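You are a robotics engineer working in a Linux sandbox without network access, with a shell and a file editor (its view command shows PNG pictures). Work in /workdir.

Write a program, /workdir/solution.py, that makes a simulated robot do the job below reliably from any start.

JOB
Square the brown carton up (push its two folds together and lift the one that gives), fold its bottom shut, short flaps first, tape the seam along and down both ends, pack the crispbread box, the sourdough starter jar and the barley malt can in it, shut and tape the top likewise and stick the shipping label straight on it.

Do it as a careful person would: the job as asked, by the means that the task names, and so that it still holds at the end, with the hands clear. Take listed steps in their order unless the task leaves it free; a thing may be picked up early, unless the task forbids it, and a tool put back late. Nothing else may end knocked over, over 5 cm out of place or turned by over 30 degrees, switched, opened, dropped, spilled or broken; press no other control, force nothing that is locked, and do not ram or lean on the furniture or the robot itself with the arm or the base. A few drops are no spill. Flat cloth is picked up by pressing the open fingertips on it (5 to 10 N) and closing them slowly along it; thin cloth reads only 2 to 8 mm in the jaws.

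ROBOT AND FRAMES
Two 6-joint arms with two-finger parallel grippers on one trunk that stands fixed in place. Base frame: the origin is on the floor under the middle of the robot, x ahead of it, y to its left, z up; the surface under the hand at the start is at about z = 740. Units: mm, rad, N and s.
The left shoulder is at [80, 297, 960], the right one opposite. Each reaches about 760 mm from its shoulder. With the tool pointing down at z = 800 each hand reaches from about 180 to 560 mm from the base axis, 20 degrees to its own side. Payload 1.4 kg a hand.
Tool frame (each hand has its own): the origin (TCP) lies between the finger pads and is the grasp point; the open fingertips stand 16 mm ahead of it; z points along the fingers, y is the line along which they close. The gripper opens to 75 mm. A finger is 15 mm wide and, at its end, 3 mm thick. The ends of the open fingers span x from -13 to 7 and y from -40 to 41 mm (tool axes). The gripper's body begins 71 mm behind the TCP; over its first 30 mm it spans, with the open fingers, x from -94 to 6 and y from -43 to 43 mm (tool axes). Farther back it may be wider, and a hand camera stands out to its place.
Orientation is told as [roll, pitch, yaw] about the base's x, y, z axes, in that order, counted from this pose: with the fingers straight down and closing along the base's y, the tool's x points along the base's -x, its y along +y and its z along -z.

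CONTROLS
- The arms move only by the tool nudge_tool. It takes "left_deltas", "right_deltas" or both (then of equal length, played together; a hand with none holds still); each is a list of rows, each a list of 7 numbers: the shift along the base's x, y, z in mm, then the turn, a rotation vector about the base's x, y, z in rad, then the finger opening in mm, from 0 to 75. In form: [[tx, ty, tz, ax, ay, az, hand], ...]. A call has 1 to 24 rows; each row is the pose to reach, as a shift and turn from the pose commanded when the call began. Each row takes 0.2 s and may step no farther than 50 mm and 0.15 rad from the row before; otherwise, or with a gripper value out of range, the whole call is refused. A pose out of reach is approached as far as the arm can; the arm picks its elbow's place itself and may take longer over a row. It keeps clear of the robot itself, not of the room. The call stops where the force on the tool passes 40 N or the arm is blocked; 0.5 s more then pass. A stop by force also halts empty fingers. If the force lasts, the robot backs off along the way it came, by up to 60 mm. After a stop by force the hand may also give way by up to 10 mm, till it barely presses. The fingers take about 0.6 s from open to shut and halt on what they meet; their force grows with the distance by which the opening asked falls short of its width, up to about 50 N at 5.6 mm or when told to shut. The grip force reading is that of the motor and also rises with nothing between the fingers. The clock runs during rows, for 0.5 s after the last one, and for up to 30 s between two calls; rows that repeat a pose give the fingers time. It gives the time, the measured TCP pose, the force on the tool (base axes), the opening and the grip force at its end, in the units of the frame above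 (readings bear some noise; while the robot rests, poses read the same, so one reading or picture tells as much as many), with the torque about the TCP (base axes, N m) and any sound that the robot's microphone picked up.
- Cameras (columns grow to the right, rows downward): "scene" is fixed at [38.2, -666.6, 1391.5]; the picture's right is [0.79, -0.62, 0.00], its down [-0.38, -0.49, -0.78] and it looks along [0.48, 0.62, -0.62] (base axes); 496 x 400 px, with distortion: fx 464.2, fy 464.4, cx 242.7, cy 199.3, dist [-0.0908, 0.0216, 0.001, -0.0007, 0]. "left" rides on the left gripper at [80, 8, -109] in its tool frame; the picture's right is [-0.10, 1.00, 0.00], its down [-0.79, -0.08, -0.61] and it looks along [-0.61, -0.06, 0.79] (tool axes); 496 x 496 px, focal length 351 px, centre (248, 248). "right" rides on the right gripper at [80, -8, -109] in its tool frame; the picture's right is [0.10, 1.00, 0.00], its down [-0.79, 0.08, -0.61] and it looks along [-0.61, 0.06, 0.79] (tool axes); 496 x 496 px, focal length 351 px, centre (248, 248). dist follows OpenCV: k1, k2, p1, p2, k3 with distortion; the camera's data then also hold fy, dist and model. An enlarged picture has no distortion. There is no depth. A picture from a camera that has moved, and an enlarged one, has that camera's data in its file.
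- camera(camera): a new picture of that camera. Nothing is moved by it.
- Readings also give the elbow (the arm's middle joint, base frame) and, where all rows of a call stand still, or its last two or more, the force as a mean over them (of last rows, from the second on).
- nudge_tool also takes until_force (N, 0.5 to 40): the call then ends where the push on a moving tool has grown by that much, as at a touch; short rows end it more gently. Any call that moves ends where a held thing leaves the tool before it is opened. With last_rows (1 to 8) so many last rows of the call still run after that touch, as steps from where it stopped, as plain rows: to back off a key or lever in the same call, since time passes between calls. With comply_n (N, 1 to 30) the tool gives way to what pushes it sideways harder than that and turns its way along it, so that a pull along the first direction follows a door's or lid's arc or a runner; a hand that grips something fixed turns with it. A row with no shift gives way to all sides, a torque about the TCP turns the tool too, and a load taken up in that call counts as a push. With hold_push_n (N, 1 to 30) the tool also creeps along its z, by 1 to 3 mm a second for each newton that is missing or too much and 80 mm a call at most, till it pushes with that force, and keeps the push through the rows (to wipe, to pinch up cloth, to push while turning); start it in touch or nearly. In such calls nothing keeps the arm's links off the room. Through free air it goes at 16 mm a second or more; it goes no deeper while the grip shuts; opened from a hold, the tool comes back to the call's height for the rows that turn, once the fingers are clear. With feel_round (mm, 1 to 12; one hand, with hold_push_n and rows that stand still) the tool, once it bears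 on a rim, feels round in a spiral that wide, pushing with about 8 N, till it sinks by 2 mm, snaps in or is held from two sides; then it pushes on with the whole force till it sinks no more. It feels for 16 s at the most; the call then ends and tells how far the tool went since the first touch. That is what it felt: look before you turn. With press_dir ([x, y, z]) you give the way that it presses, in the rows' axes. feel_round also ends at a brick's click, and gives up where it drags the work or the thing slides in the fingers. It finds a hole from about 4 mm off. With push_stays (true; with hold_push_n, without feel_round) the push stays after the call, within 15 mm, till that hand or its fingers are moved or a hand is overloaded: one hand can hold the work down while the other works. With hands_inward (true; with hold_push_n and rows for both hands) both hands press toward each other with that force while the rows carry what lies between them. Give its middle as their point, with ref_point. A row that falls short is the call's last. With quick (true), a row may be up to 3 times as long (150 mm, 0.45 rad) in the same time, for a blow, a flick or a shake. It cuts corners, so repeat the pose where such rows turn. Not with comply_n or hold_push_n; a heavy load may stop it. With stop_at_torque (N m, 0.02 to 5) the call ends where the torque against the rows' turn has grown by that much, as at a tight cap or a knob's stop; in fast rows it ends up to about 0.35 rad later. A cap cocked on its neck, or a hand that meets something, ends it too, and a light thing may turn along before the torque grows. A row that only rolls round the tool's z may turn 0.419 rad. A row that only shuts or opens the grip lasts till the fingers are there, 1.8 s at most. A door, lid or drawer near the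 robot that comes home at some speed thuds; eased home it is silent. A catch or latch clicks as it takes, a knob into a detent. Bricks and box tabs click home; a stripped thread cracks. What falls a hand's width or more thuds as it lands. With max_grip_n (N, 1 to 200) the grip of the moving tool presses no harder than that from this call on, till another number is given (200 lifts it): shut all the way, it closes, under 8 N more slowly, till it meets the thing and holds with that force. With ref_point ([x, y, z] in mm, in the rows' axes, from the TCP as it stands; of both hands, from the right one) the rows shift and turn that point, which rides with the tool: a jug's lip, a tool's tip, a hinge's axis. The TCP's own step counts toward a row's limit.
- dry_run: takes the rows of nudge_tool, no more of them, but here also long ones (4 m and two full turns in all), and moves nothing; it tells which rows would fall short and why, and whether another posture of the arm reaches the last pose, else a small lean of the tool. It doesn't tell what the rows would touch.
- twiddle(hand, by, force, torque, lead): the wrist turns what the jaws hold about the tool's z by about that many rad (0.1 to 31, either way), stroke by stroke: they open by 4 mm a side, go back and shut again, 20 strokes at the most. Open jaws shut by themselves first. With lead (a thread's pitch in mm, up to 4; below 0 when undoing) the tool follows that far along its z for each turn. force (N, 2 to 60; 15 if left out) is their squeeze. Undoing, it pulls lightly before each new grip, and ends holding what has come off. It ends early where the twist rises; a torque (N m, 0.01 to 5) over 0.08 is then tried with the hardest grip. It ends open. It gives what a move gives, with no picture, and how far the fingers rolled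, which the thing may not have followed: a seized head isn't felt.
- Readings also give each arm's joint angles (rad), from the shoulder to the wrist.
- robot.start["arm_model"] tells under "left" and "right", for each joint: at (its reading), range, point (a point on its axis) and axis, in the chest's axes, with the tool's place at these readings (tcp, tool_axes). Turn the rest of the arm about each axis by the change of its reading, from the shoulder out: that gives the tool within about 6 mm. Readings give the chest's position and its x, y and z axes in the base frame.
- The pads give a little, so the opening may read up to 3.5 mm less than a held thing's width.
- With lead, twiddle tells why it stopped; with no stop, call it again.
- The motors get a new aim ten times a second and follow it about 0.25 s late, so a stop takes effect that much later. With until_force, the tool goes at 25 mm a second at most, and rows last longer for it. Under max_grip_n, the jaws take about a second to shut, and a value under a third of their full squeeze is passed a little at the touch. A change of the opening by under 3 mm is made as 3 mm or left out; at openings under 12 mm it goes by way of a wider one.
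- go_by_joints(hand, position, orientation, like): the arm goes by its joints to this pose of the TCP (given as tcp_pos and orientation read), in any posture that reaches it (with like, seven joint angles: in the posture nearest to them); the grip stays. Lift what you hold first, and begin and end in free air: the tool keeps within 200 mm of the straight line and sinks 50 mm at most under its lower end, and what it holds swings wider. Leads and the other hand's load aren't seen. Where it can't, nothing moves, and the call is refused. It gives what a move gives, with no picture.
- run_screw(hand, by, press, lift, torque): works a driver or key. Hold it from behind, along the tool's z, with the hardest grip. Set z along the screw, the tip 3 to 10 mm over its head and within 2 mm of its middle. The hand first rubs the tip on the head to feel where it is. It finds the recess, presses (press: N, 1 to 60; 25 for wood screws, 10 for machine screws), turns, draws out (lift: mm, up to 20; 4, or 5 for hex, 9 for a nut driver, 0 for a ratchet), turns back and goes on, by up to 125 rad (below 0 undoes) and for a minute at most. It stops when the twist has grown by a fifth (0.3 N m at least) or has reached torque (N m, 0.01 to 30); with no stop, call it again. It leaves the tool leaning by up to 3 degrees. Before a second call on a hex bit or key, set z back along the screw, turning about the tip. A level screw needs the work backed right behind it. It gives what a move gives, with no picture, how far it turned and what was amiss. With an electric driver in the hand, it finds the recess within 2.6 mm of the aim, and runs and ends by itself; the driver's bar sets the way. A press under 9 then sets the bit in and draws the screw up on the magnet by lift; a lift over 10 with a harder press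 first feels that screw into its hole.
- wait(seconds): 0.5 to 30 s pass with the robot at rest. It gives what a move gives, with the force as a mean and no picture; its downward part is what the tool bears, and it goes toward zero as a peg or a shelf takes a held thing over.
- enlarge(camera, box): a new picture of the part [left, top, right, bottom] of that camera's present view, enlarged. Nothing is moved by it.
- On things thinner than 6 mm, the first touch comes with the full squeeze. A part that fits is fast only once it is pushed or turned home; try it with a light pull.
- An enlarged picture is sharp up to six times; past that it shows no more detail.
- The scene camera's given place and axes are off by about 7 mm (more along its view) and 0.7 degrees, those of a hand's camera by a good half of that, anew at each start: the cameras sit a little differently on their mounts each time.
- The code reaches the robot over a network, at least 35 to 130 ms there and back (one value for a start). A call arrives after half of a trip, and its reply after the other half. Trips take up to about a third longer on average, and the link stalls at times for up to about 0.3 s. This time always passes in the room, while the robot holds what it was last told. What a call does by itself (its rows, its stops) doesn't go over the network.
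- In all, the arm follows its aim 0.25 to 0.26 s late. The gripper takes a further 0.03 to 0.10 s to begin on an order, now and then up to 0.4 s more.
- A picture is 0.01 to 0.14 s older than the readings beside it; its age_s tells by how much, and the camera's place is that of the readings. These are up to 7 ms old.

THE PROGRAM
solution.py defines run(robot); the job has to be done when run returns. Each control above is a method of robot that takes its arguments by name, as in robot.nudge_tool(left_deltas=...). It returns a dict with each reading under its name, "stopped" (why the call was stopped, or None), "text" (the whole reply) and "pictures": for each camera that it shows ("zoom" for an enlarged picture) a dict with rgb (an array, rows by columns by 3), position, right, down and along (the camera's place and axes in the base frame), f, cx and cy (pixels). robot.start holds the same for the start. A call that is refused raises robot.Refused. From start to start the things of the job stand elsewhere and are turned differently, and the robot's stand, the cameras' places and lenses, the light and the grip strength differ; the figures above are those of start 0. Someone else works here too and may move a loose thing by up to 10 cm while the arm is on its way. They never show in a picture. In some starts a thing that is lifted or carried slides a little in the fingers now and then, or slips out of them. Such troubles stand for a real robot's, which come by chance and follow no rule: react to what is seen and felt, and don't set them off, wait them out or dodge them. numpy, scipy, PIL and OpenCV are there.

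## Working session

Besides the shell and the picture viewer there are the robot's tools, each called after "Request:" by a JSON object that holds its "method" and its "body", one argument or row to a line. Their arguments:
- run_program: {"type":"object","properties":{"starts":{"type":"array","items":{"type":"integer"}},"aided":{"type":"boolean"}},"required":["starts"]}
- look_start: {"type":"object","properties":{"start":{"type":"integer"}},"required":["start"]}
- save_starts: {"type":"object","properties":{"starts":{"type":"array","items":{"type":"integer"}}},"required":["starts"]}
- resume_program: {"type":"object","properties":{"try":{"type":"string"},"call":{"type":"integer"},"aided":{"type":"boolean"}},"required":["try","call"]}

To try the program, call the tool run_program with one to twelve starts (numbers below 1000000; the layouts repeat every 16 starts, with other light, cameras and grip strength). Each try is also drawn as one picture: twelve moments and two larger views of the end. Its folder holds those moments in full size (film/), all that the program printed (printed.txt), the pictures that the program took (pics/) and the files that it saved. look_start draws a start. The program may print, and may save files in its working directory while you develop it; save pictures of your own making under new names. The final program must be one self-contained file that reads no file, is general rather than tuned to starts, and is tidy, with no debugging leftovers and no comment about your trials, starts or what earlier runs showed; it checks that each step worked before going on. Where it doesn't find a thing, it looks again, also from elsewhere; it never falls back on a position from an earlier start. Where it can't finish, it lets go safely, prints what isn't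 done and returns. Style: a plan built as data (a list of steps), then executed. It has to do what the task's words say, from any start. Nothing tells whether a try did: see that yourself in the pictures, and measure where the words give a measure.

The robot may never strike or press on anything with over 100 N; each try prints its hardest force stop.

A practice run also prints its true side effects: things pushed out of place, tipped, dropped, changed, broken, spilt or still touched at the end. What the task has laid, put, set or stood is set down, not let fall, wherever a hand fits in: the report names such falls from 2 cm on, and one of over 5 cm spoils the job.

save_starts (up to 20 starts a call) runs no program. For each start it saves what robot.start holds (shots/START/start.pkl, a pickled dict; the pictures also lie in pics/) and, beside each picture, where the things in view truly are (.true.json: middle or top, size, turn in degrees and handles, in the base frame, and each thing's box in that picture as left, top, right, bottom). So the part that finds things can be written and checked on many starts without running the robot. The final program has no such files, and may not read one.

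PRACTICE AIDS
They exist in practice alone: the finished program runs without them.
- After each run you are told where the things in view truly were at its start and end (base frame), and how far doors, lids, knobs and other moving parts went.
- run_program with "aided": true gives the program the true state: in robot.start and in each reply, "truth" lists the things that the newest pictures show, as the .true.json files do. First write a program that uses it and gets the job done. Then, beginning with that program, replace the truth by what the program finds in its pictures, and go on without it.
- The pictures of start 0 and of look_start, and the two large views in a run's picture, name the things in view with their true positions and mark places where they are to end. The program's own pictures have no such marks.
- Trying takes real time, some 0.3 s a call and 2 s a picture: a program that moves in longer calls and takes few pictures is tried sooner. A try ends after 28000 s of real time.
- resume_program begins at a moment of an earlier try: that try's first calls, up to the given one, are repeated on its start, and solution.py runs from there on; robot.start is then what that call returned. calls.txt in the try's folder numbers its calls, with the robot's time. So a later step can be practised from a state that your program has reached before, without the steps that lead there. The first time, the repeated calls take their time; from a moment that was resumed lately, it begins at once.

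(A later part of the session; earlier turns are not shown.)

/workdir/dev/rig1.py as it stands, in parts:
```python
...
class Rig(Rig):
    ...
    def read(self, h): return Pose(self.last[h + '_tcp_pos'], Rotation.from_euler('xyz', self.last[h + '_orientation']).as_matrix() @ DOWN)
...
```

```bash
cd /workdir; wc -l src/*.py; cat src/90_plan.py
```

```text
   249 src/10_geometry.py
   418 src/20_arms.py
   320 src/30_vision.py
   212 src/40_things.py
   266 src/50_bench.py
   131 src/60_goods.py
   282 src/70_carton.py
   169 src/75_flaps.py
   173 src/80_tape.py
    76 src/85_pack.py
   109 src/87_label.py
    93 src/90_plan.py
  2498 total


# ---------------------------------------------------------------- the plan

# A step that fails is tried again, beginning `back` steps before it.
Step = collections.namedtuple('Step', 'name action arguments back', defaults=({}, 0))
TRIES = 4


def taping(end):
    return [Step(f'fetch the tape gun for the {end}', fetch_gun),
            Step(f'tape the {end}', tape, back=1),
            Step(f'put the tape gun back after the {end}', put_gun_back),
            Step(f'check the tape on the {end}', check_tape, back=3)]


def clear_hands(bench):
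    bench.go(HOME)


PLAN = [
    Step('find the things', survey),
    Step('clear a place for the carton', clear_place),
    Step('lay the carton ready', lay_ready),
    Step('square the carton up', square_up, back=1),
    Step('stand the carton bottom up', tumble, dict(end_up=BOTTOM), back=1),
    Step('fold the short bottom flaps', fold_short_flaps),
    Step('fold the long bottom flaps', fold_long_flaps),
    *taping('bottom'),
    Step('stand the carton upright', tumble, dict(end_up=TOP)),
    Step('pack the jar', pack, dict(good=JAR, hand='right', lean=42, entry=(69, 5, 0), place=(72, 15), cornered=True)),
    Step('pack the can', pack, dict(good=CAN, hand='right', lean=37, entry=(69, -24, 0), place=(56, -20))),
    Step('pack the crispbread', pack, dict(good=CRISPBREAD, hand='left', lean=16, shift=-33, entry=(-18, 0, -90), place=(-4, 0))),
    Step('fold the top flaps', fold_top_flaps),
    *taping('top'),
    Step('lay the label on the carton', lay_label),
    Step('press the label down', press_label, back=1),
    Step('clear the hands', clear_hands),
]


def recover(bench):
    """After a mishap: frees the hands, and finds out where the carton is and what has slipped from the fingers."""
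    arms = bench.arms
    for hand, thing in list(bench.held.items()):
        if thing.weight and not bench.grips(hand, thing):
            bench.release(hand)
            bench.lost[thing.name] = arms.tip(hand)
    arms.ease_off()
    for hand, thing in list(bench.held.items()):
        if thing.name in [good.name for good in GOODS]:
            carry_to(bench, hand, bench.homes[thing.name])
    if bench.ends is not None:
        bench.inspect()
    for name, place in list(bench.lost.items()):
        if name != GUN.name and is_in_carton(bench, RESTINGS[name][0], place):
            bench.packed.add(name)
        elif not bench.retrieve(name):
            raise Trouble(f'the {name} is not to be seen')
        del bench.lost[name]


def carry_out(bench, plan, mishaps):
    """Works through the plan, and gives the steps that are not done."""
    number, failures, upset = 0, collections.Counter(), False
    while number < len(plan):
        step = plan[number]
        try:
            if upset:
                recover(bench)
            upset = False
            step.action(bench, **step.arguments)
            number += 1
        except mishaps as mishap:
            print(f'Could not {step.name}: {mishap}.')
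            failures[number] += 1
            if failures[number] == TRIES:
                break
            number, upset = number - step.back * (not upset), True
    return plan[number:]


def run(robot):
    bench, mishaps = Bench(robot), (Trouble, robot.Refused, ValueError)
    left = carry_out(bench, PLAN, mishaps)
    if left:
        can_tidy = GUN.name in bench.homes and LABEL.name not in [thing.name for thing in bench.held.values()]
        for action in (recover, *[put_gun_back] * can_tidy, clear_hands):
            with contextlib.suppress(*mishaps):
                action(bench)
        print('Not done:', '; '.join(step.name for step in left))
    else:
        print('The carton is packed, taped and labelled.')
```

```bash
cd /workdir && cat tmp/t8.py | head -30; timeout 400 python3 tmp/t8.py 105_start22 105_start18 105_start19 2>&1 | tail -20
```

```text
exec(open('/workdir/dev/chk.py').read())
import sys
for run in sys.argv[1:]:
    b, views = survey_views(run); Dev.arms = b.arms; Dev.mock = True
    known = dict(b.things); b.things.clear(); b.things['carton'] = known['carton']
    thing = GUN
    quarters = np.array_split(np.arange(0, thing.period or 1, 7.5) - thing.period / 2, thing.period // 90 or 1)
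    print(run, Dev.truth.get('red tape gun', {}).get('centre'), known[GUN.name].pose.p.round())
    for patch in list(b.patches(thing, views))[:2]:
        guesses = [b.eyes.search(patch, views[:7], min(100.0, thing.girth / 7), turns, 9) for turns in quarters]
        fits = [b.eyes.fit(guess, views, (20, 14, 10, 7, 5, 3, 2), learn=False) for guess in guesses]
        print('   ', patch.pose.p.round(), ['%s y%.0f m%.2f s%d' % (f.pose.p[:2].round(), f.pose.yaw, f.match, f.support) if f else None for f in fits], flush=True)
    if len(sys.argv) == 2: sheet(draw(known[GUN.name], views, b.arms.errors), cols=5, scale=0.6)
105_start22 [608.0, -492.0, 769.0] [ 445. -573.  769.]
    [ 550. -520.  769.] ['[ 451. -574.] y-163 m0.78 s74', None, '[ 611. -491.] y15 m0.69 s135', None]
    [ 640. -500.  769.] [None, None, '[ 611. -491.] y15 m0.69 s135', None]
105_start18 None [ 619. -423.  769.]
    [ 560. -450.  769.] [None, '[ 622. -422.] y8 m0.71 s150', '[ 622. -422.] y8 m0.73 s154', None]
    [ 650. -440.  769.] [None, '[ 622. -422.] y8 m0.72 s151', '[ 622. -422.] y8 m0.71 s150', None]
105_start19 None [ 647. -426.  769.]
    [ 570. -460.  769.] [None, '[ 649. -428.] y11 m0.70 s145', '[ 649. -428.] y11 m0.70 s147', None]
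    [ 680. -460.  769.] [None, None, '[ 649. -428.] y11 m0.70 s147', None]
```

```bash
cd /workdir && cat src/50_bench.py
```

```text
# ---------------------------------------------------------------- the work bench

LOOKOUT = {hand: Pose((330, 290 * SIDE[hand], 1035), down(-3 * SIDE[hand], 20)) for hand in HANDS}
# Postures (x, y, z, yaw, lean, side, as for the left hand) from which the cameras show the arms' errors.
POSTURES = ((400, 150, 1020, -25, 16, 0), (430, 140, 900, -85, 5, 0), (440, 170, 930, 20, 5, -40),
            (330, 110, 880, -35, 35, 0), (470, 150, 900, -110, -5, 25))


def mirrored(x, y, z, yaw, lean, side):
    return {hand: Pose((x, y * s, z), down(yaw * s, lean, side * s)) for hand, s in SIDE.items()}


def best_fit(fits):
    return max(filter(None, fits), key=lambda fit: fit.match, default=None)


def fullest_fit(fits):
    """Of poses of one shape, the one with the most outline borne out: one that hides much of it matches cheaply."""
    return max(filter(None, fits), key=lambda fit: fit.support * fit.match ** 0.3, default=None)


class Bench:
    """What is known of the table and the things on it, with the means to look at them and to get about."""

    def __init__(self, robot):
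        self.arms, self.things = Arms(robot), {}
        self.eyes = Eyes(self.arms, self.things)
        self.edge = self.ends = self.site = self.flat_site = None
        self.held, self.homes, self.lost, self.packed = {}, {}, {}, set()
        self.sights, self.landings = [], []

    @property
    def carton(self):
        return self.things['carton']

    @property
    def free(self):
        return [hand for hand in HANDS if hand not in self.held]

    def put(self, thing):
        self.things[thing.name] = thing
        return thing

    def hold(self, hand, thing, pose):
        """The hand has the thing at about that pose in tool axes, centred and squared by the jaws."""
        self.things.pop(thing.name, None)
        if not thing.round_one:
            across = pose.R[:, 1] * np.sign(pose.R[1, 1])
            pose = Pose(R=from_rotvec(np.cross(across, Y))) * pose
        pose = pose.shifted(-pose(thing.grip_y * Y)[1] * Y)
        middle = pose(20 * X if thing.name == GUN.name else 0 * X)
        if hand not in self.held:
            self.arms.goal[hand] = Way(self.arms.aim(hand), None, -thing.weight * Z, middle)
        self.held[hand] = thing.moved(pose)
        self.arms.load[hand] = Load(thing.weight, middle, np.column_stack([pose(thing.balls[:, :3]), thing.balls[:, 3]]))

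    def release(self, hand, pose=None):
        thing, way, load = self.held.pop(hand), self.arms.goal[hand], self.arms.load[hand]
        self.arms.goal[hand] = Way(way.pose, None, way.force + load.weight * Z, load.middle)
        self.arms.load[hand] = Load()
        if pose is not None:
            self.put(thing.moved(pose))

    def grips(self, hand, thing):
        return abs(self.arms.opening(hand) + 1.5 - thing.width) < 7

    def check_grip(self, hand):
        if not self.grips(hand, self.held[hand]):
            raise Trouble(f'the {self.held[hand].name} has left the fingers')

    def look_in_hand(self, hand, cameras):
        """Measures how the held thing lies between the jaws."""
        self.check_grip(hand)
        thing, tool = self.held[hand], self.arms.pose(hand)
        views = self.views(thing.between(tool), cameras)
        guesses = [thing.moved(Pose(R=turn(Y, angle)) * thing.pose).between(tool) for angle in (0, 10, -10, 20, -20)]
        found = fullest_fit(self.eyes.fit(guess, views, (16, 12, 8, 5, 3, 2), learn=False) for guess in guesses)
        if found:
            found = self.eyes.fit(found, views, (5, 3, 2), learn=False) or found
            self.hold(hand, thing, tool.inv() * found.pose)
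        return self.held[hand]

    def lift(self, hand, height):
        """Takes up the weight, and then raises the hand briskly: a loaded arm that creeps would count as blocked."""
        pose = self.arms.aim(hand)
        for rise in (1, height):
            self.arms.run({hand: Way(pose.shifted(rise * Z), pace=height / 3)})

    def blocks(self, without=()):
        """The table, what stands beside and behind it, and the things on it."""
        if self.ends is None:
            room = (((150, -900, 0), (1200, 900, 830)), ((0, 450, 0), (1200, 900, 2000)),
                    ((0, -900, 0), (1200, -450, 920)), ((620, -900, 0), (1200, 900, 1200)))
            return [block(Pose(), *corners) for corners in room]
        right, left = self.ends
        room = (((self.edge - 10, -900, 0), (1200, 900, TABLE - 10)), ((0, left + 110, 0), (1200, 1200, 2000)),
                ((0, -1200, 0), (1200, right - 100, 910)))
        leaflet = block(Pose((max(630, self.edge + 370), 0, TABLE), turn(Y, 26)), (0, -270, -100), (300, 380, 320))
        return [block(Pose(), *corners) for corners in room] + [leaflet] + \
            [part for name, thing in self.things.items() if name not in without for part in thing.blocks()]

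    def ease(self, stages, without=()):
        """The least free distance (mm) that these stages leave, a joint near its end counting as little."""
        router, in_joints, in_room = Router(self.arms, self.blocks(without)), 60.0, 60.0
        for stage in stages:
            joints = {hand: joints_for(hand, way.pose)[0] for hand, way in stage.items()}
            for hand, q in joints.items():
                room, idle = self.arms.room(hand, stage[hand].pose), OTHER[hand]
                others = [joints.get(idle)]
                if idle in self.held and idle not in stage:
                    others = [joints_for(idle, pose)[0] for pose in (self.arms.aim(idle), self.arms.sent[idle])]
                in_joints = min(in_joints, 150 * room - 5)
                if room > 0:
                    in_room = min(in_room, *[router.clearance(hand, q, other, stage[hand].gap) for other in others])
        return float(min(in_joints, in_room, in_joints + in_room - 15))

    def go(self, targets, pace=45.0):
        """Brings hands through free air to their targets, each a pose or a Way. Fingers shut first and open last."""
        arms = self.arms
        arms.regain()
        ways = {hand: target if isinstance(target, Way) else Way(target) for hand, target in targets.items()}
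        for idle in set(HANDS) - set(ways) - set(self.held):
            joints = {hand: joints_for(hand, ways.get(hand, arms.goal[hand]).pose)[0] for hand in HANDS}
            if not arms.goal[idle].force.any() and Router(arms, []).between(joints) < 22:
                ways[idle] = Way(HOME[idle])
        arms.trim.update({hand: np.zeros(6) for hand in ways})
        shutting = {hand: Way(arms.aim(hand), way.gap, rest=2) for hand, way in ways.items()
                    if way.gap is not None and way.gap < arms.gap[hand] - 3}
        if shutting:
            arms.run(shutting)
        stages = Router(arms, self.blocks()).stages({hand: way.pose for hand, way in ways.items()}, pace)
        arms.run(*stages, {hand: Way(way.pose, way.gap, rest=1) for hand, way in ways.items()})

    def watching(self, hands, point, distance):
        """A free stage in which the hands' cameras have a point well in view."""
        def choices(hand):
            for rise, swing in itertools.product((50, 40, 62), (20, 0, 40, -20, -40)):
                yaw = bearing(point - FOOT[hand]) - swing * SIDE[hand]
                R = down(yaw, 70 - rise)
                eye = point + distance * (sin(rise) * Z - cos(rise) * heading(yaw))
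                yield Way(Pose(eye - R @ vec(80, 0, -109), R), 75)

        best = [sorted(choices(hand), key=lambda way: -min(30.0, self.ease([{hand: way}])))[:6] for hand in hands]
        return max((dict(zip(hands, ways)) for ways in itertools.product(*best)),
                   key=lambda stage: min(30.0, self.ease([stage])))

    def views(self, thing, hands):
        views = [self.eyes.hand_view(hand) for hand in hands]
        return views + [self.eyes.scene_view(thing.pose.p, 150 + thing.girth / 2.5)]

    def patches(self, thing, views):
        taken = [other.block() for name, other in self.things.items() if name != thing.name]
        return self.eyes.patches(thing, views, taken + [block(Pose(), (0, -900, 0), (self.edge + 10, 900, 1000))])

    def find(self, thing, views):
        """The thing wherever on the table these views show it, or None."""
        quarters = np.array_split(np.arange(0, thing.period or 1, 7.5) - thing.period / 2, thing.period // 90 or 1)
        best = None
        for patch in self.patches(thing, views):
            guesses = [self.eyes.search(patch, views[:7], min(100.0, thing.girth / 7), turns, 9) for turns in quarters]
            best = fullest_fit([best] + [self.eyes.fit(guess, views, (20, 14, 10, 7, 5, 3, 2), learn=False) for guess in guesses])
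            if best and best.match > 0.65:
                break
        return best

    def locate(self, thing, views):
        """The thing where it was expected or near there, or None."""
        found = self.eyes.fit(thing, views, learn=False)
        if found is None or found.match < 0.65:
            turns = np.arange(-40, 41, 8) if thing.period else [0]
            other = self.eyes.fit(self.eyes.search(thing, views, 126, turns, 9), views, learn=False)
            if other and (found is None or other.match > found.match + 0.05):
                found = other
        return found

    def measure(self, thing, views, rivals=None):
        """Locates a thing and learns from it. Where it fits poorly, its rivals are tried too."""
        found = self.locate(thing, views)
        if rivals and (found is None or found.match < 0.85):
            other = best_fit(self.locate(rival, views) for rival in rivals(found or thing))
            if other and (found is None or other.match > found.match + 0.05):
                found = other
        return found and self.eyes.fit(found, views, (3, 2))

    def overviews(self):
        """Views of the whole table, from one place after another."""
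        for poses in (LOOKOUT, mirrored(*POSTURES[0]), HOME):
            self.go({hand: Way(poses[hand], 75) for hand in self.free})
            yield [self.eyes.hand_view(hand) for hand in self.free] + [self.eyes.scene_view(vec(480, 0, TABLE), 1100)]

    def look(self, thing, hands=HANDS, rivals=None):
        """Measures a thing from where the hands are; if that fails, they look from elsewhere and come back."""
        stations = {hand: self.arms.goal[hand] for hand in self.free}
        for went, views in enumerate(itertools.chain([self.views(thing, hands)], self.overviews())):
            found = self.measure(thing, views, rivals) or self.find(thing, views)
            if found:
                self.sights = views
                self.put(found)
                if went and found.pose.gap_to(thing.pose)[0] < 15:
                    self.go(stations)
                return found
        raise Trouble(f'the {thing.name} is not to be seen')

    def inspect(self, expected=None):
        """The free hands stand back and measure the carton, in whatever state it is."""
        carton = self.put(expected or self.carton)
        self.go(self.watching(self.free, carton.pose.p, 330))
        return self.look(carton, self.free, lambda found: found.rivals() + self.landings)

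    def retrieve(self, name):
        """Looks for a thing that has slipped from the fingers, however it has come to lie."""
        for views in self.overviews():
            found = best_fit(self.find(resting, views) for resting in RESTINGS[name])
            if found:
                return self.put(found)
        return None


def calibrate(bench, views):
    """Finds the flat carton, and from it the errors of the arms and cameras."""
    arms, eyes, reaches = bench.arms, bench.eyes, (35, 25, 18, 12, 8, 5, 3, 2, 2)
    slots = np.array([(-35, side * y, 4.5) for side in (1, -1) for y in range(60, 120, 5)])
    for guess in list(eyes.patches(Carton().posed(), views[:5], [])):
        arms.errors, arms.doubt = first_errors()
        carton = eyes.fit(eyes.search(guess, views[2:5], 96, np.arange(0, 180, 6), 12), views, reaches)
        if carton and carton.match > 0.65:
            poses = [carton.pose.turned(Z, angle) for angle in (0, 180)]
            carton = carton.posed(min(poses, key=lambda pose: np.nanmean(eyes.shade(views, pose(slots), 'light'))))
            arms.errors, arms.doubt = first_errors()
            return eyes.fit(carton, views, reaches) or carton
    raise Trouble('the flat carton is not to be seen')


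def survey(bench):
    """Finds everything on the table, and the errors of the arms and cameras."""
    eyes, views = bench.eyes, []
    bench.things.clear()
    bench.ends = None
    for poses in (LOOKOUT, HOME, *[mirrored(*posture) for posture in POSTURES]):
        bench.go({hand: Way(pose, 75) for hand, pose in poses.items()})
        views += [eyes.hand_view(hand) for hand in HANDS]
        if poses is HOME:
            views.append(eyes.scene_view(vec(480, 0, TABLE), 1100))
    bench.go(HOME)
    bench.put(calibrate(bench, views))
    lines = np.array([[(x, y, TABLE) for y in range(-400, 400, 10)] for x in range(170, 420, 5)])
    light = np.array([eyes.shade([view], lines, 'light') for view in views])
    steps = np.nanmean(np.abs(light[:, 2:] - light[:, :-2]).clip(0, 0.1), (0, 2))
    bench.edge = float(lines[1 + np.nanargmax(steps), 0, 0])
    for thing in (GUN, FEEDER, *GOODS):
        found = bench.find(thing, views)
        for patch in list(bench.patches(thing, views))[:2]:
            if found is None:
                hand = 'left' if patch.pose.p[1] > 0 else 'right'
                bench.go(bench.watching([hand], patch.pose.p, 300))
                found = bench.find(thing, bench.views(patch, [hand]) + views)
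        if found is None:
            raise Trouble(f'the {thing.name} is not to be seen')
        views.append(eyes.scene_view(found.pose.p, 150 + thing.girth / 4))
        bench.put(eyes.fit(found, views, (5, 3, 2)) or found)
    sides = np.concatenate([thing.footprint()[:, 1] for thing in bench.things.values()])
    bench.ends = sides.min(), sides.max()
    bench.site = vec(max(450.0, bench.edge + 95), 0, TABLE)
    bench.homes[GUN.name] = bench.things[GUN.name].pose
```

```bash
cd /workdir && rm -rf src_106 && cp -r src src_106 && dev/build final && python3 -c "import ast;ast.parse(open('solution.py').read())" && grep -n "truth\|pickle\|open(" solution.py | head; df -h /workdir | tail -1
```

```text
2498 lines
1714:def prise_open(bench):
1747:        bench.arms.run(*(approach(bench, squaring)[1:] if bench.carton.fold > HALF_OPEN else prise_open(bench)))
/dev/vda        252G  4.3G   77G   6% /
```

Request:
{"method": "run_program", "body": {
  "starts": [96,97,99,100,101,102,103,104,107,108,109,110]
}}

```text
start 96: the program ran to its end; ended at 993 s after 566 calls; force stops 0; side effects: none; picture: runs/106_start96/film.png
truly, at the start (base frame, mm): crispbread box middle [314.0, 205.0, 773.0], turned -85.0 degrees; brown carton inside top [468.0, 148.0, 818.0], turned -87.0 degrees; sourdough starter jar middle [312.0, -244.0, 776.0], turned -141.0 degrees; barley malt can middle [451.0, -431.0, 775.0], turned -88.0 degrees; shipping label middle [594.0, 367.0, 815.0], turned -102.0 degrees; brown carton left bottom flap middle [426.0, 182.0, 748.0], turned to 0.0 degrees (shut 90.0, open 0.0); brown carton front bottom flap middle [423.0, 146.0, 742.0], turned to 0.0 degrees (shut 90.0, open 0.0); brown carton back bottom flap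 middle [431.0, -3.0, 751.0], turned to 0.0 degrees (shut 90.0, open 0.0); brown carton right bottom flap middle [436.0, -38.0, 744.0], turned to -0.0 degrees (shut 90.0, open 0.0); brown carton left wall middle [510.0, 186.0, 748.0], turned to 2.0 degrees (shut 90.0, open 0.0); brown carton back wall middle [519.0, 1.0, 751.0], turned to 178.0 degrees (shut 90.0, open 0.0); brown carton right wall middle [521.0, -34.0, 744.0], turned to 2.0 degrees (shut 90.0, open 0.0); brown carton left top flap middle [595.0, 190.0, 748.0], turned to 0.0 degrees (shut 90.0, open 0.0); brown carton front top flap middle [601.0, 155.0, 742.0], turned to 0.0 degrees (shut 90.0, open 0.0); brown carton right top flap middle [606.0, -30.0, 744.0], turned to -0.0 degrees (shut 90.0, open 0.0); brown carton back top flap middle [608.0, 5.0, 751.0], turned to 0.0 degrees (shut 90.0, open 0.0)
truly, at the end (base frame, mm): brown carton middle [410.0, 98.0, 792.0], turned 33.0 degrees; shipping label middle [443.0, 69.0, 845.0], turned -57.0 degrees; bakery door lever middle [138.0, 636.0, 1021.0], turned to -0.0 degrees (shut 0.0, open 40.0); brown carton front top flap middle [431.0, 66.0, 843.0], turned to 90.2 degrees (shut 90.0, open 0.0); brown carton left wall middle [361.0, -26.0, 792.0], turned to 87.5 degrees (shut 90.0, open 0.0); brown carton left top flap middle [392.0, -3.0, 836.0], turned to 94.1 degrees (shut 90.0, open 0.0); brown carton right top flap middle [517.0, 75.0, 839.0], turned to 89.9 degrees (shut 90.0, open 0.0); red tape gun middle [563.0, -295.0, 769.0], turned 10.0 degrees; brown carton back top flap middle [478.0, 5.0, 843.0], turned to 90.0 degrees (shut 90.0, open 0.0); brown carton right wall middle [548.0, 97.0, 792.0], turned to 87.5 degrees (shut 90.0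, open 0.0); brown carton back wall middle [499.0, -27.0, 792.0], turned to 92.5 degrees (shut 90.0, open 0.0); label feeder middle [619.0, 362.0, 777.0], turned -102.0 degrees
truly, parts that move: brown carton left bottom flap turns from 90 (shut) to 0 (open) degrees: 0 at the start, 0 to 172 on the way, 91.7 at the end; brown carton front bottom flap turns from 90 (shut) to 0 (open) degrees: 0 at the start, -1.5 to 90.4 on the way, 90 at the end; brown carton back bottom flap turns from 90 (shut) to 0 (open) degrees: 0 at the start, -1.5 to 90.4 on the way, 90 at the end; brown carton right bottom flap turns from 90 (shut) to 0 (open) degrees: -0 at the start, -0 to 172 on the way, 89.7 at the end; brown carton left wall turns from 90 (shut) to 0 (open) degrees: 2 at the start, 2 to 135 on the way, 87.5 at the end; brown carton back wall turns from 90 (shut) to 0 (open) degrees: 178 at the start, 45 to 178 on the way, 92.5 at the end; brown carton right wall turns from 90 (shut) to 0 (open) degrees: 2 at the start, 2 to 135 on the way, 87.5 at the end; brown carton left top flap turns from 90 (shut) to 0 (open) degrees: 0 at the start, 0 to 172 on the way, 94.1 at the end
The carton is packed, taped and labelled.

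start 97: the program ran to its end; ended at 819 s after 425 calls; force stops 0; side effects: none; picture: runs/106_start97/film.png
truly, at the start (base frame, mm): crispbread box middle [357.0, 365.0, 773.0], turned -40.0 degrees; brown carton inside top [420.0, 162.0, 818.0], turned -115.0 degrees; sourdough starter jar middle [366.0, -210.0, 776.0], turned 36.0 degrees; barley malt can middle [324.0, -418.0, 775.0], turned -119.0 degrees; shipping label middle [572.0, 384.0, 815.0], turned -74.0 degrees; brown carton right bottom flap middle [306.0, 11.0, 744.0], turned to -0.0 degrees (shut 90.0, open 0.0); brown carton left bottom flap middle [398.0, 211.0, 748.0], turned to 0.0 degrees (shut 90.0, open 0.0); brown carton back bottom flap middle [317.0, 44.0, 751.0], turned to 0.0 degrees (shut 90.0, open 0.0); brown carton front bottom flap middle [380.0, 180.0, 742.0], turned to 0.0 degrees (shut 90.0, open 0.0); brown carton right wall middle [383.0, -25.0, 744.0], turned to 2.0 degrees (shut 90.0, open 0.0); brown carton back wall middle [398.0, 7.0, 751.0], turned to 178.0 degrees (shut 90.0, open 0.0); brown carton left wall middle [475.0, 175.0, 748.0], turned to 2.0 degrees (shut 90.0, open 0.0); brown carton back top flap middle [479.0, -30.0, 751.0], turned to 0.0 degrees (shut 90.0, open 0.0); brown carton left top flap middle [552.0, 140.0, 748.0], turned to 0.0 degrees (shut 90.0, open 0.0); brown carton front top flap middle [541.0, 106.0, 742.0], turned to 0.0 degrees (shut 90.0, open 0.0); label feeder middle [597.0, 391.0, 777.0], turned -74.0 degrees
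truly, at the end (base frame, mm): brown carton middle [404.0, 106.0, 792.0], turned 34.0 degrees; crispbread box middle [357.0, 365.0, 773.0], turned -40.0 degrees; sourdough starter jar middle [500.0, 105.0, 784.0], turned 154.0 degrees; barley malt can middle [316.0, -409.0, 775.0], turned -122.0 degrees; shipping label middle [572.0, 384.0, 815.0], turned -74.0 degrees; brown carton front top flap middle [404.0, 106.0, 881.0], turned to -0.2 degrees (shut 90.0, open 0.0); bakery door lever middle [138.0, 636.0, 1021.0], turned to -0.0 degrees (shut 0.0, open 40.0); brown carton left top flap middle [357.0, -18.0, 877.0], turned to 1.0 degrees (shut 90.0, open 0.0); brown carton left wall middle [356.0, -18.0, 792.0], turned to 87.4 degrees (shut 90.0, open 0.0); brown carton front bottom flap middle [425.0, 74.0, 742.0], turned to 90.5 degrees (shut 90.0, open 0.0); brown carton right top flap middle [543.0, 106.0, 877.0], turned to -1.4 degrees (shut 90.0, open 0.0); brown carton back top flap middle [495.0, -18.0, 881.0], turned to -0.1 degrees (shut 90.0, open 0.0); brown carton left bottom flap middle [387.0, 4.0, 752.0], turned to 99.7 degrees (shut 90.0, open 0.0); brown carton right wall middle [543.0, 106.0, 792.0], turned to 87.4 degrees (shut 90.0, open 0.0); label feeder middle [597.0, 391.0, 777.0], turned -74.0 degrees; brown carton right bottom flap middle [512.0, 83.0, 747.0], turned to 91.3 degrees (shut 90.0, open 0.0)
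truly, parts that move: brown carton right bottom flap turns from 90 (shut) to 0 (open) degrees: -0 at the start, -0 to 172 on the way, 91.3 at the end; brown carton left bottom flap turns from 90 (shut) to 0 (open) degrees: 0 at the start, 0 to 172 on the way, 99.7 at the end; brown carton back bottom flap turns from 90 (shut) to 0 (open) degrees: 0 at the start, -1.5 to 90.7 on the way, 90.3 at the end; brown carton front bottom flap turns from 90 (shut) to 0 (open) degrees: 0 at the start, -1.5 to 90.7 on the way, 90.5 at the end; brown carton right wall turns from 90 (shut) to 0 (open) degrees: 2 at the start, 2 to 132.9 on the way, 87.4 at the end; brown carton back wall turns from 90 (shut) to 0 (open) degrees: 178 at the start, 47.1 to 178 on the way, 92.6 at the end; brown carton left wall turns from 90 (shut) to 0 (open) degrees: 2 at the start, 2 to 132.9 on the way, 87.4 at the end; brown carton back top flap turns from 90 (shut) to 0 (open) degrees: 0 at the start, -0.7 to 3 on the way, -0.1 at the end
Could not pack the can: the barley malt can does not go in.
Could not pack the can: the barley malt can does not go in.
Could not pack the can: the barley malt can does not go in.
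Could not pack the can: the barley malt can does not go in.
Not done: pack the can; pack the crispbread; fold the top flaps; fetch the tape gun for the top; tape the top; put the tape gun back after the top; check the tape on the top; lay the label on the carton; press the label down; clear the hands

start 99: the program ran to its end; ended at 1020 s after 552 calls; force stops 0; side effects: none; picture: runs/106_start99/film.png
truly, at the start (base frame, mm): brown carton middle [447.0, 54.0, 742.0], turned -78.0 degrees; crispbread box middle [525.0, 353.0, 773.0], turned 63.0 degrees; brown carton inside top [404.0, 44.0, 818.0], turned -78.0 degrees; sourdough starter jar middle [387.0, -283.0, 776.0], turned -125.0 degrees; barley malt can middle [420.0, -404.0, 775.0], turned -34.0 degrees; shipping label middle [682.0, 290.0, 815.0], turned -84.0 degrees; brown carton left bottom flap middle [357.0, 70.0, 748.0], turned to 0.0 degrees (shut 90.0, open 0.0); brown carton front bottom flap middle [361.0, 34.0, 742.0], turned to 0.0 degrees (shut 90.0, open 0.0); brown carton back bottom flap middle [393.0, -112.0, 751.0], turned to 0.0 degrees (shut 90.0, open 0.0); brown carton left wall middle [440.0, 88.0, 748.0], turned to 2.0 degrees (shut 90.0, open 0.0); brown carton back wall middle [480.0, -93.0, 751.0], turned to 178.0 degrees (shut 90.0, open 0.0); brown carton left top flap middle [523.0, 106.0, 748.0], turned to 0.0 degrees (shut 90.0, open 0.0); brown carton front top flap middle [534.0, 73.0, 742.0], turned to 0.0 degrees (shut 90.0, open 0.0); brown carton back top flap middle [566.0, -74.0, 751.0], turned to 0.0 degrees (shut 90.0, open 0.0); bakery door lever middle [189.0, 536.0, 1021.0], turned to -0.0 degrees (shut 0.0, open 40.0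)
truly, at the end (base frame, mm): brown carton middle [407.0, 94.0, 792.0], turned 31.0 degrees; shipping label middle [436.0, 63.0, 845.0], turned -58.0 degrees; bakery door lever middle [189.0, 536.0, 1021.0], turned to -0.0 degrees (shut 0.0, open 40.0); brown carton front top flap middle [427.0, 61.0, 843.0], turned to 90.2 degrees (shut 90.0, open 0.0); brown carton left wall middle [354.0, -28.0, 792.0], turned to 87.5 degrees (shut 90.0, open 0.0); brown carton left top flap middle [385.0, -7.0, 837.0], turned to 93.6 degrees (shut 90.0, open 0.0); bakery door middle [-100.0, 536.0, 999.0], turned to 0.0 degrees (shut 0.0, open 100.0); brown carton right top flap middle [513.0, 66.0, 839.0], turned to 89.9 degrees (shut 90.0, open 0.0); brown carton back top flap middle [472.0, -2.0, 843.0], turned to 90.1 degrees (shut 90.0, open 0.0); brown carton right wall middle [545.0, 87.0, 792.0], turned to 87.5 degrees (shut 90.0, open 0.0); brown carton back wall middle [492.0, -34.0, 792.0], turned to 92.5 degrees (shut 90.0, open 0.0)
truly, parts that move: brown carton left bottom flap turns from 90 (shut) to 0 (open) degrees: 0 at the start, 0 to 172 on the way, 92.3 at the end; brown carton front bottom flap turns from 90 (shut) to 0 (open) degrees: 0 at the start, -1 to 90.5 on the way, 90 at the end; brown carton back bottom flap turns from 90 (shut) to 0 (open) degrees: 0 at the start, -1 to 90.5 on the way, 90 at the end; brown carton left wall turns from 90 (shut) to 0 (open) degrees: 2 at the start, 2 to 135 on the way, 87.5 at the end; brown carton back wall turns from 90 (shut) to 0 (open) degrees: 178 at the start, 45 to 178 on the way, 92.5 at the end; brown carton left top flap turns from 90 (shut) to 0 (open) degrees: 0 at the start, 0 to 172 on the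 way, 93.6 at the end; brown carton front top flap turns from 90 (shut) to 0 (open) degrees: 0 at the start, -2.4 to 90.4 on the way, 90.2 at the end; brown carton back top flap turns from 90 (shut) to 0 (open) degrees: 0 at the start, -1.4 to 90.3 on the way, 90.1 at the end
The carton is packed, taped and labelled.

start 100: the program ran to its end; ended at 985 s after 559 calls; force stops 0; side effects: none; picture: runs/106_start100/film.png
truly, at the start (base frame, mm): brown carton middle [445.0, 75.0, 742.0], turned -90.0 degrees; crispbread box middle [374.0, 374.0, 773.0], turned -178.0 degrees; brown carton inside top [400.0, 75.0, 818.0], turned -90.0 degrees; sourdough starter jar middle [333.0, -216.0, 776.0], turned -179.0 degrees; barley malt can middle [304.0, -420.0, 775.0], turned 76.0 degrees; shipping label middle [520.0, 345.0, 815.0], turned -90.0 degrees; brown carton back bottom flap middle [356.0, -75.0, 751.0], turned to 0.0 degrees (shut 90.0, open 0.0); brown carton front bottom flap middle [356.0, 75.0, 742.0], turned to 0.0 degrees (shut 90.0, open 0.0); brown carton back wall middle [445.0, -75.0, 751.0], turned to 178.0 degrees (shut 90.0, open 0.0); brown carton left bottom flap middle [360.0, 110.0, 748.0], turned to 0.0 degrees (shut 90.0, open 0.0); brown carton left wall middle [445.0, 110.0, 748.0], turned to 2.0 degrees (shut 90.0, open 0.0); brown carton back top flap middle [534.0, -75.0, 751.0], turned to 0.0 degrees (shut 90.0, open 0.0); brown carton left top flap middle [530.0, 110.0, 748.0], turned to 0.0 degrees (shut 90.0, open 0.0); brown carton front top flap middle [534.0, 75.0, 742.0], turned to 0.0 degrees (shut 90.0, open 0.0); label feeder middle [546.0, 345.0, 777.0], turned -90.0 degrees; bakery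 door lever middle [139.0, 586.0, 1021.0], turned to -0.0 degrees (shut 0.0, open 40.0)
truly, at the end (base frame, mm): brown carton middle [410.0, 100.0, 792.0], turned 32.0 degrees; shipping label middle [436.0, 68.0, 845.0], turned -58.0 degrees; bakery door lever middle [139.0, 586.0, 1021.0], turned to -0.0 degrees (shut 0.0, open 40.0); brown carton front top flap middle [431.0, 68.0, 843.0], turned to 90.2 degrees (shut 90.0, open 0.0); brown carton left wall middle [359.0, -23.0, 792.0], turned to 87.4 degrees (shut 90.0, open 0.0); label feeder middle [546.0, 345.0, 777.0], turned -90.0 degrees; brown carton left top flap middle [390.0, -1.0, 836.0], turned to 95.3 degrees (shut 90.0, open 0.0); brown carton right top flap middle [517.0, 75.0, 839.0], turned to 89.9 degrees (shut 90.0, open 0.0); red tape gun middle [582.0, -335.0, 769.0], turned 11.0 degrees; brown carton back top flap middle [477.0, 6.0, 843.0], turned to 90.0 degrees (shut 90.0, open 0.0); brown carton right wall middle [549.0, 96.0, 792.0], turned to 87.4 degrees (shut 90.0, open 0.0); brown carton back wall middle [497.0, -27.0, 792.0], turned to 92.6 degrees (shut 90.0, open 0.0)
truly, parts that move: brown carton back bottom flap turns from 90 (shut) to 0 (open) degrees: 0 at the start, -0.5 to 90.4 on the way, 90 at the end; brown carton front bottom flap turns from 90 (shut) to 0 (open) degrees: 0 at the start, -0.5 to 90.4 on the way, 90 at the end; brown carton back wall turns from 90 (shut) to 0 (open) degrees: 178 at the start, 45 to 178 on the way, 92.6 at the end; brown carton left bottom flap turns from 90 (shut) to 0 (open) degrees: 0 at the start, 0 to 172 on the way, 91.2 at the end; brown carton left wall turns from 90 (shut) to 0 (open) degrees: 2 at the start, 2 to 135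 on the way, 87.4 at the end; brown carton back top flap turns from 90 (shut) to 0 (open) degrees: 0 at the start, -1.5 to 90.3 on the way, 90 at the end; brown carton left top flap turns from 90 (shut) to 0 (open) degrees: 0 at the start, 0 to 172 on the way, 95.3 at the end; brown carton front top flap turns from 90 (shut) to 0 (open) degrees: 0 at the start, -1.3 to 90.4 on the way, 90.2 at the end
The carton is packed, taped and labelled.

start 101: the program did not end by itself; ended at 50 s after 29 calls; force stops 0; side effects: none; picture: runs/106_start101/film.png
truly, at the start (base frame, mm): brown carton middle [413.0, 90.0, 742.0], turned -86.0 degrees; crispbread box middle [372.0, 317.0, 773.0], turned 81.0 degrees; brown carton inside top [368.0, 87.0, 818.0], turned -86.0 degrees; sourdough starter jar middle [368.0, -205.0, 776.0], turned 147.0 degrees; barley malt can middle [381.0, -303.0, 775.0], turned 63.0 degrees; shipping label middle [496.0, 415.0, 815.0], turned -67.0 degrees; brown carton back bottom flap middle [336.0, -66.0, 751.0], turned to 0.0 degrees (shut 90.0, open 0.0); brown carton back wall middle [424.0, -59.0, 751.0], turned to 178.0 degrees (shut 90.0, open 0.0); brown carton front bottom flap middle [324.0, 83.0, 742.0], turned to 0.0 degrees (shut 90.0, open 0.0); brown carton left bottom flap middle [326.0, 119.0, 748.0], turned to 0.0 degrees (shut 90.0, open 0.0); brown carton left wall middle [410.0, 125.0, 748.0], turned to 2.0 degrees (shut 90.0, open 0.0); brown carton back top flap middle [513.0, -52.0, 751.0], turned to 0.0 degrees (shut 90.0, open 0.0); brown carton left top flap middle [495.0, 132.0, 748.0], turned to 0.0 degrees (shut 90.0, open 0.0); brown carton front top flap middle [502.0,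 97.0, 742.0], turned to 0.0 degrees (shut 90.0, open 0.0); label feeder middle [520.0, 425.0, 777.0], turned -67.0 degrees
truly, at the end (base frame, mm): brown carton middle [413.0, 90.0, 742.0], turned -86.0 degrees; crispbread box middle [372.0, 317.0, 773.0], turned 81.0 degrees; brown carton inside top [368.0, 87.0, 818.0], turned -86.0 degrees; sourdough starter jar middle [368.0, -205.0, 776.0], turned 147.0 degrees; barley malt can middle [381.0, -303.0, 775.0], turned 63.0 degrees; shipping label middle [496.0, 415.0, 815.0], turned -67.0 degrees; brown carton left bottom flap middle [326.0, 119.0, 748.0], turned to 0.0 degrees (shut 90.0, open 0.0); bakery door lever middle [139.0, 636.0, 1021.0], turned to -0.0 degrees (shut 0.0, open 40.0); brown carton front bottom flap middle [324.0, 83.0, 742.0], turned to 0.0 degrees (shut 90.0, open 0.0); brown carton left wall middle [410.0, 125.0, 748.0], turned to 2.0 degrees (shut 90.0, open 0.0); brown carton back bottom flap middle [336.0, -66.0, 751.0], turned to 0.0 degrees (shut 90.0, open 0.0); label feeder middle [520.0, 425.0, 777.0], turned -67.0 degrees; brown carton back wall middle [424.0, -59.0, 751.0], turned to 178.0 degrees (shut 90.0, open 0.0); brown carton left top flap middle [495.0, 132.0, 748.0], turned to 0.0 degrees (shut 90.0, open 0.0); brown carton front top flap middle [502.0, 97.0, 742.0], turned to 0.0 degrees (shut 90.0, open 0.0); brown carton right top flap middle [512.0, -88.0, 744.0], turned to -0.0 degrees (shut 90.0, open 0.0)
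truly, parts that move: brown carton back bottom flap turns from 90 (shut) to 0 (open) degrees: 0 at the start, 0 to 0 on the way, 0 at the end; brown carton back wall turns from 90 (shut) to 0 (open) degrees: 178 at the start, 178 to 178 on the way, 178 at the end; brown carton front bottom flap turns from 90 (shut) to 0 (open) degrees: 0 at the start, 0 to 0 on the way, 0 at the end; brown carton left bottom flap turns from 90 (shut) to 0 (open) degrees: 0 at the start, 0 to 0 on the way, 0 at the end; brown carton left wall turns from 90 (shut) to 0 (open) degrees: 2 at the start, 2 to 2 on the way, 2 at the end; brown carton back top flap turns from 90 (shut) to 0 (open) degrees: 0 at the start, 0 to 0 on the way, 0 at the end; brown carton left top flap turns from 90 (shut) to 0 (open) degrees: 0 at the start, 0 to 0 on the way, 0 at the end; brown carton front top flap turns from 90 (shut) to 0 (open) degrees: 0 at the start, 0 to 0 on the way, 0 at the end

start 102: the program ran to its end; ended at 1040 s after 563 calls; force stops 0; side effects: none; picture: runs/106_start102/film.png
truly, at the start (base frame, mm): brown carton middle [466.0, -57.0, 742.0], turned -73.0 degrees; crispbread box middle [521.0, 134.0, 773.0], turned 13.0 degrees; brown carton inside top [423.0, -70.0, 818.0], turned -73.0 degrees; sourdough starter jar middle [394.0, -393.0, 776.0], turned -170.0 degrees; barley malt can middle [493.0, -346.0, 775.0], turned -90.0 degrees; shipping label middle [527.0, 293.0, 815.0], turned -90.0 degrees; brown carton front bottom flap middle [381.0, -83.0, 742.0], turned to 0.0 degrees (shut 90.0, open 0.0); brown carton left bottom flap middle [374.0, -48.0, 748.0], turned to 0.0 degrees (shut 90.0, open 0.0); brown carton back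 bottom flap middle [426.0, -226.0, 751.0], turned to 0.0 degrees (shut 90.0, open 0.0); brown carton right bottom flap middle [440.0, -259.0, 744.0], turned to -0.0 degrees (shut 90.0, open 0.0); brown carton left wall middle [455.0, -23.0, 748.0], turned to 2.0 degrees (shut 90.0, open 0.0); brown carton back wall middle [511.0, -200.0, 751.0], turned to 178.0 degrees (shut 90.0, open 0.0); brown carton left top flap middle [536.0, 2.0, 748.0], turned to 0.0 degrees (shut 90.0, open 0.0); brown carton front top flap middle [551.0, -30.0, 742.0], turned to 0.0 degrees (shut 90.0, open 0.0); brown carton back top flap middle [595.0, -173.0, 751.0], turned to 0.0 degrees (shut 90.0, open 0.0); brown carton right top flap middle [602.0, -208.0, 744.0], turned to -0.0 degrees (shut 90.0, open 0.0)
truly, at the end (base frame, mm): brown carton middle [409.0, 96.0, 792.0], turned 32.0 degrees; shipping label middle [439.0, 65.0, 845.0], turned -59.0 degrees; bakery door lever middle [238.0, 486.0, 1021.0], turned to -0.0 degrees (shut 0.0, open 40.0); bakery door middle [-50.0, 486.0, 999.0], turned to 0.0 degrees (shut 0.0, open 100.0); brown carton front top flap middle [429.0, 63.0, 843.0], turned to 90.2 degrees (shut 90.0, open 0.0); brown carton left wall middle [357.0, -27.0, 792.0], turned to 87.5 degrees (shut 90.0, open 0.0); label feeder middle [553.0, 293.0, 777.0], turned -90.0 degrees; brown carton left top flap middle [388.0, -5.0, 836.0], turned to 94.1 degrees (shut 90.0, open 0.0); brown carton front bottom flap middle [429.0, 63.0, 742.0], turned to 90.0 degrees (shut 90.0, open 0.0); brown carton right top flap middle [515.0, 70.0, 839.0], turned to 89.9 degrees (shut 90.0, open 0.0); brown carton back top flap middle [475.0, 1.0, 843.0], turned to 90.0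 degrees (shut 90.0, open 0.0); brown carton right wall middle [547.0, 91.0, 792.0], turned to 87.5 degrees (shut 90.0, open 0.0); brown carton back wall middle [495.0, -31.0, 792.0], turned to 92.5 degrees (shut 90.0, open 0.0)
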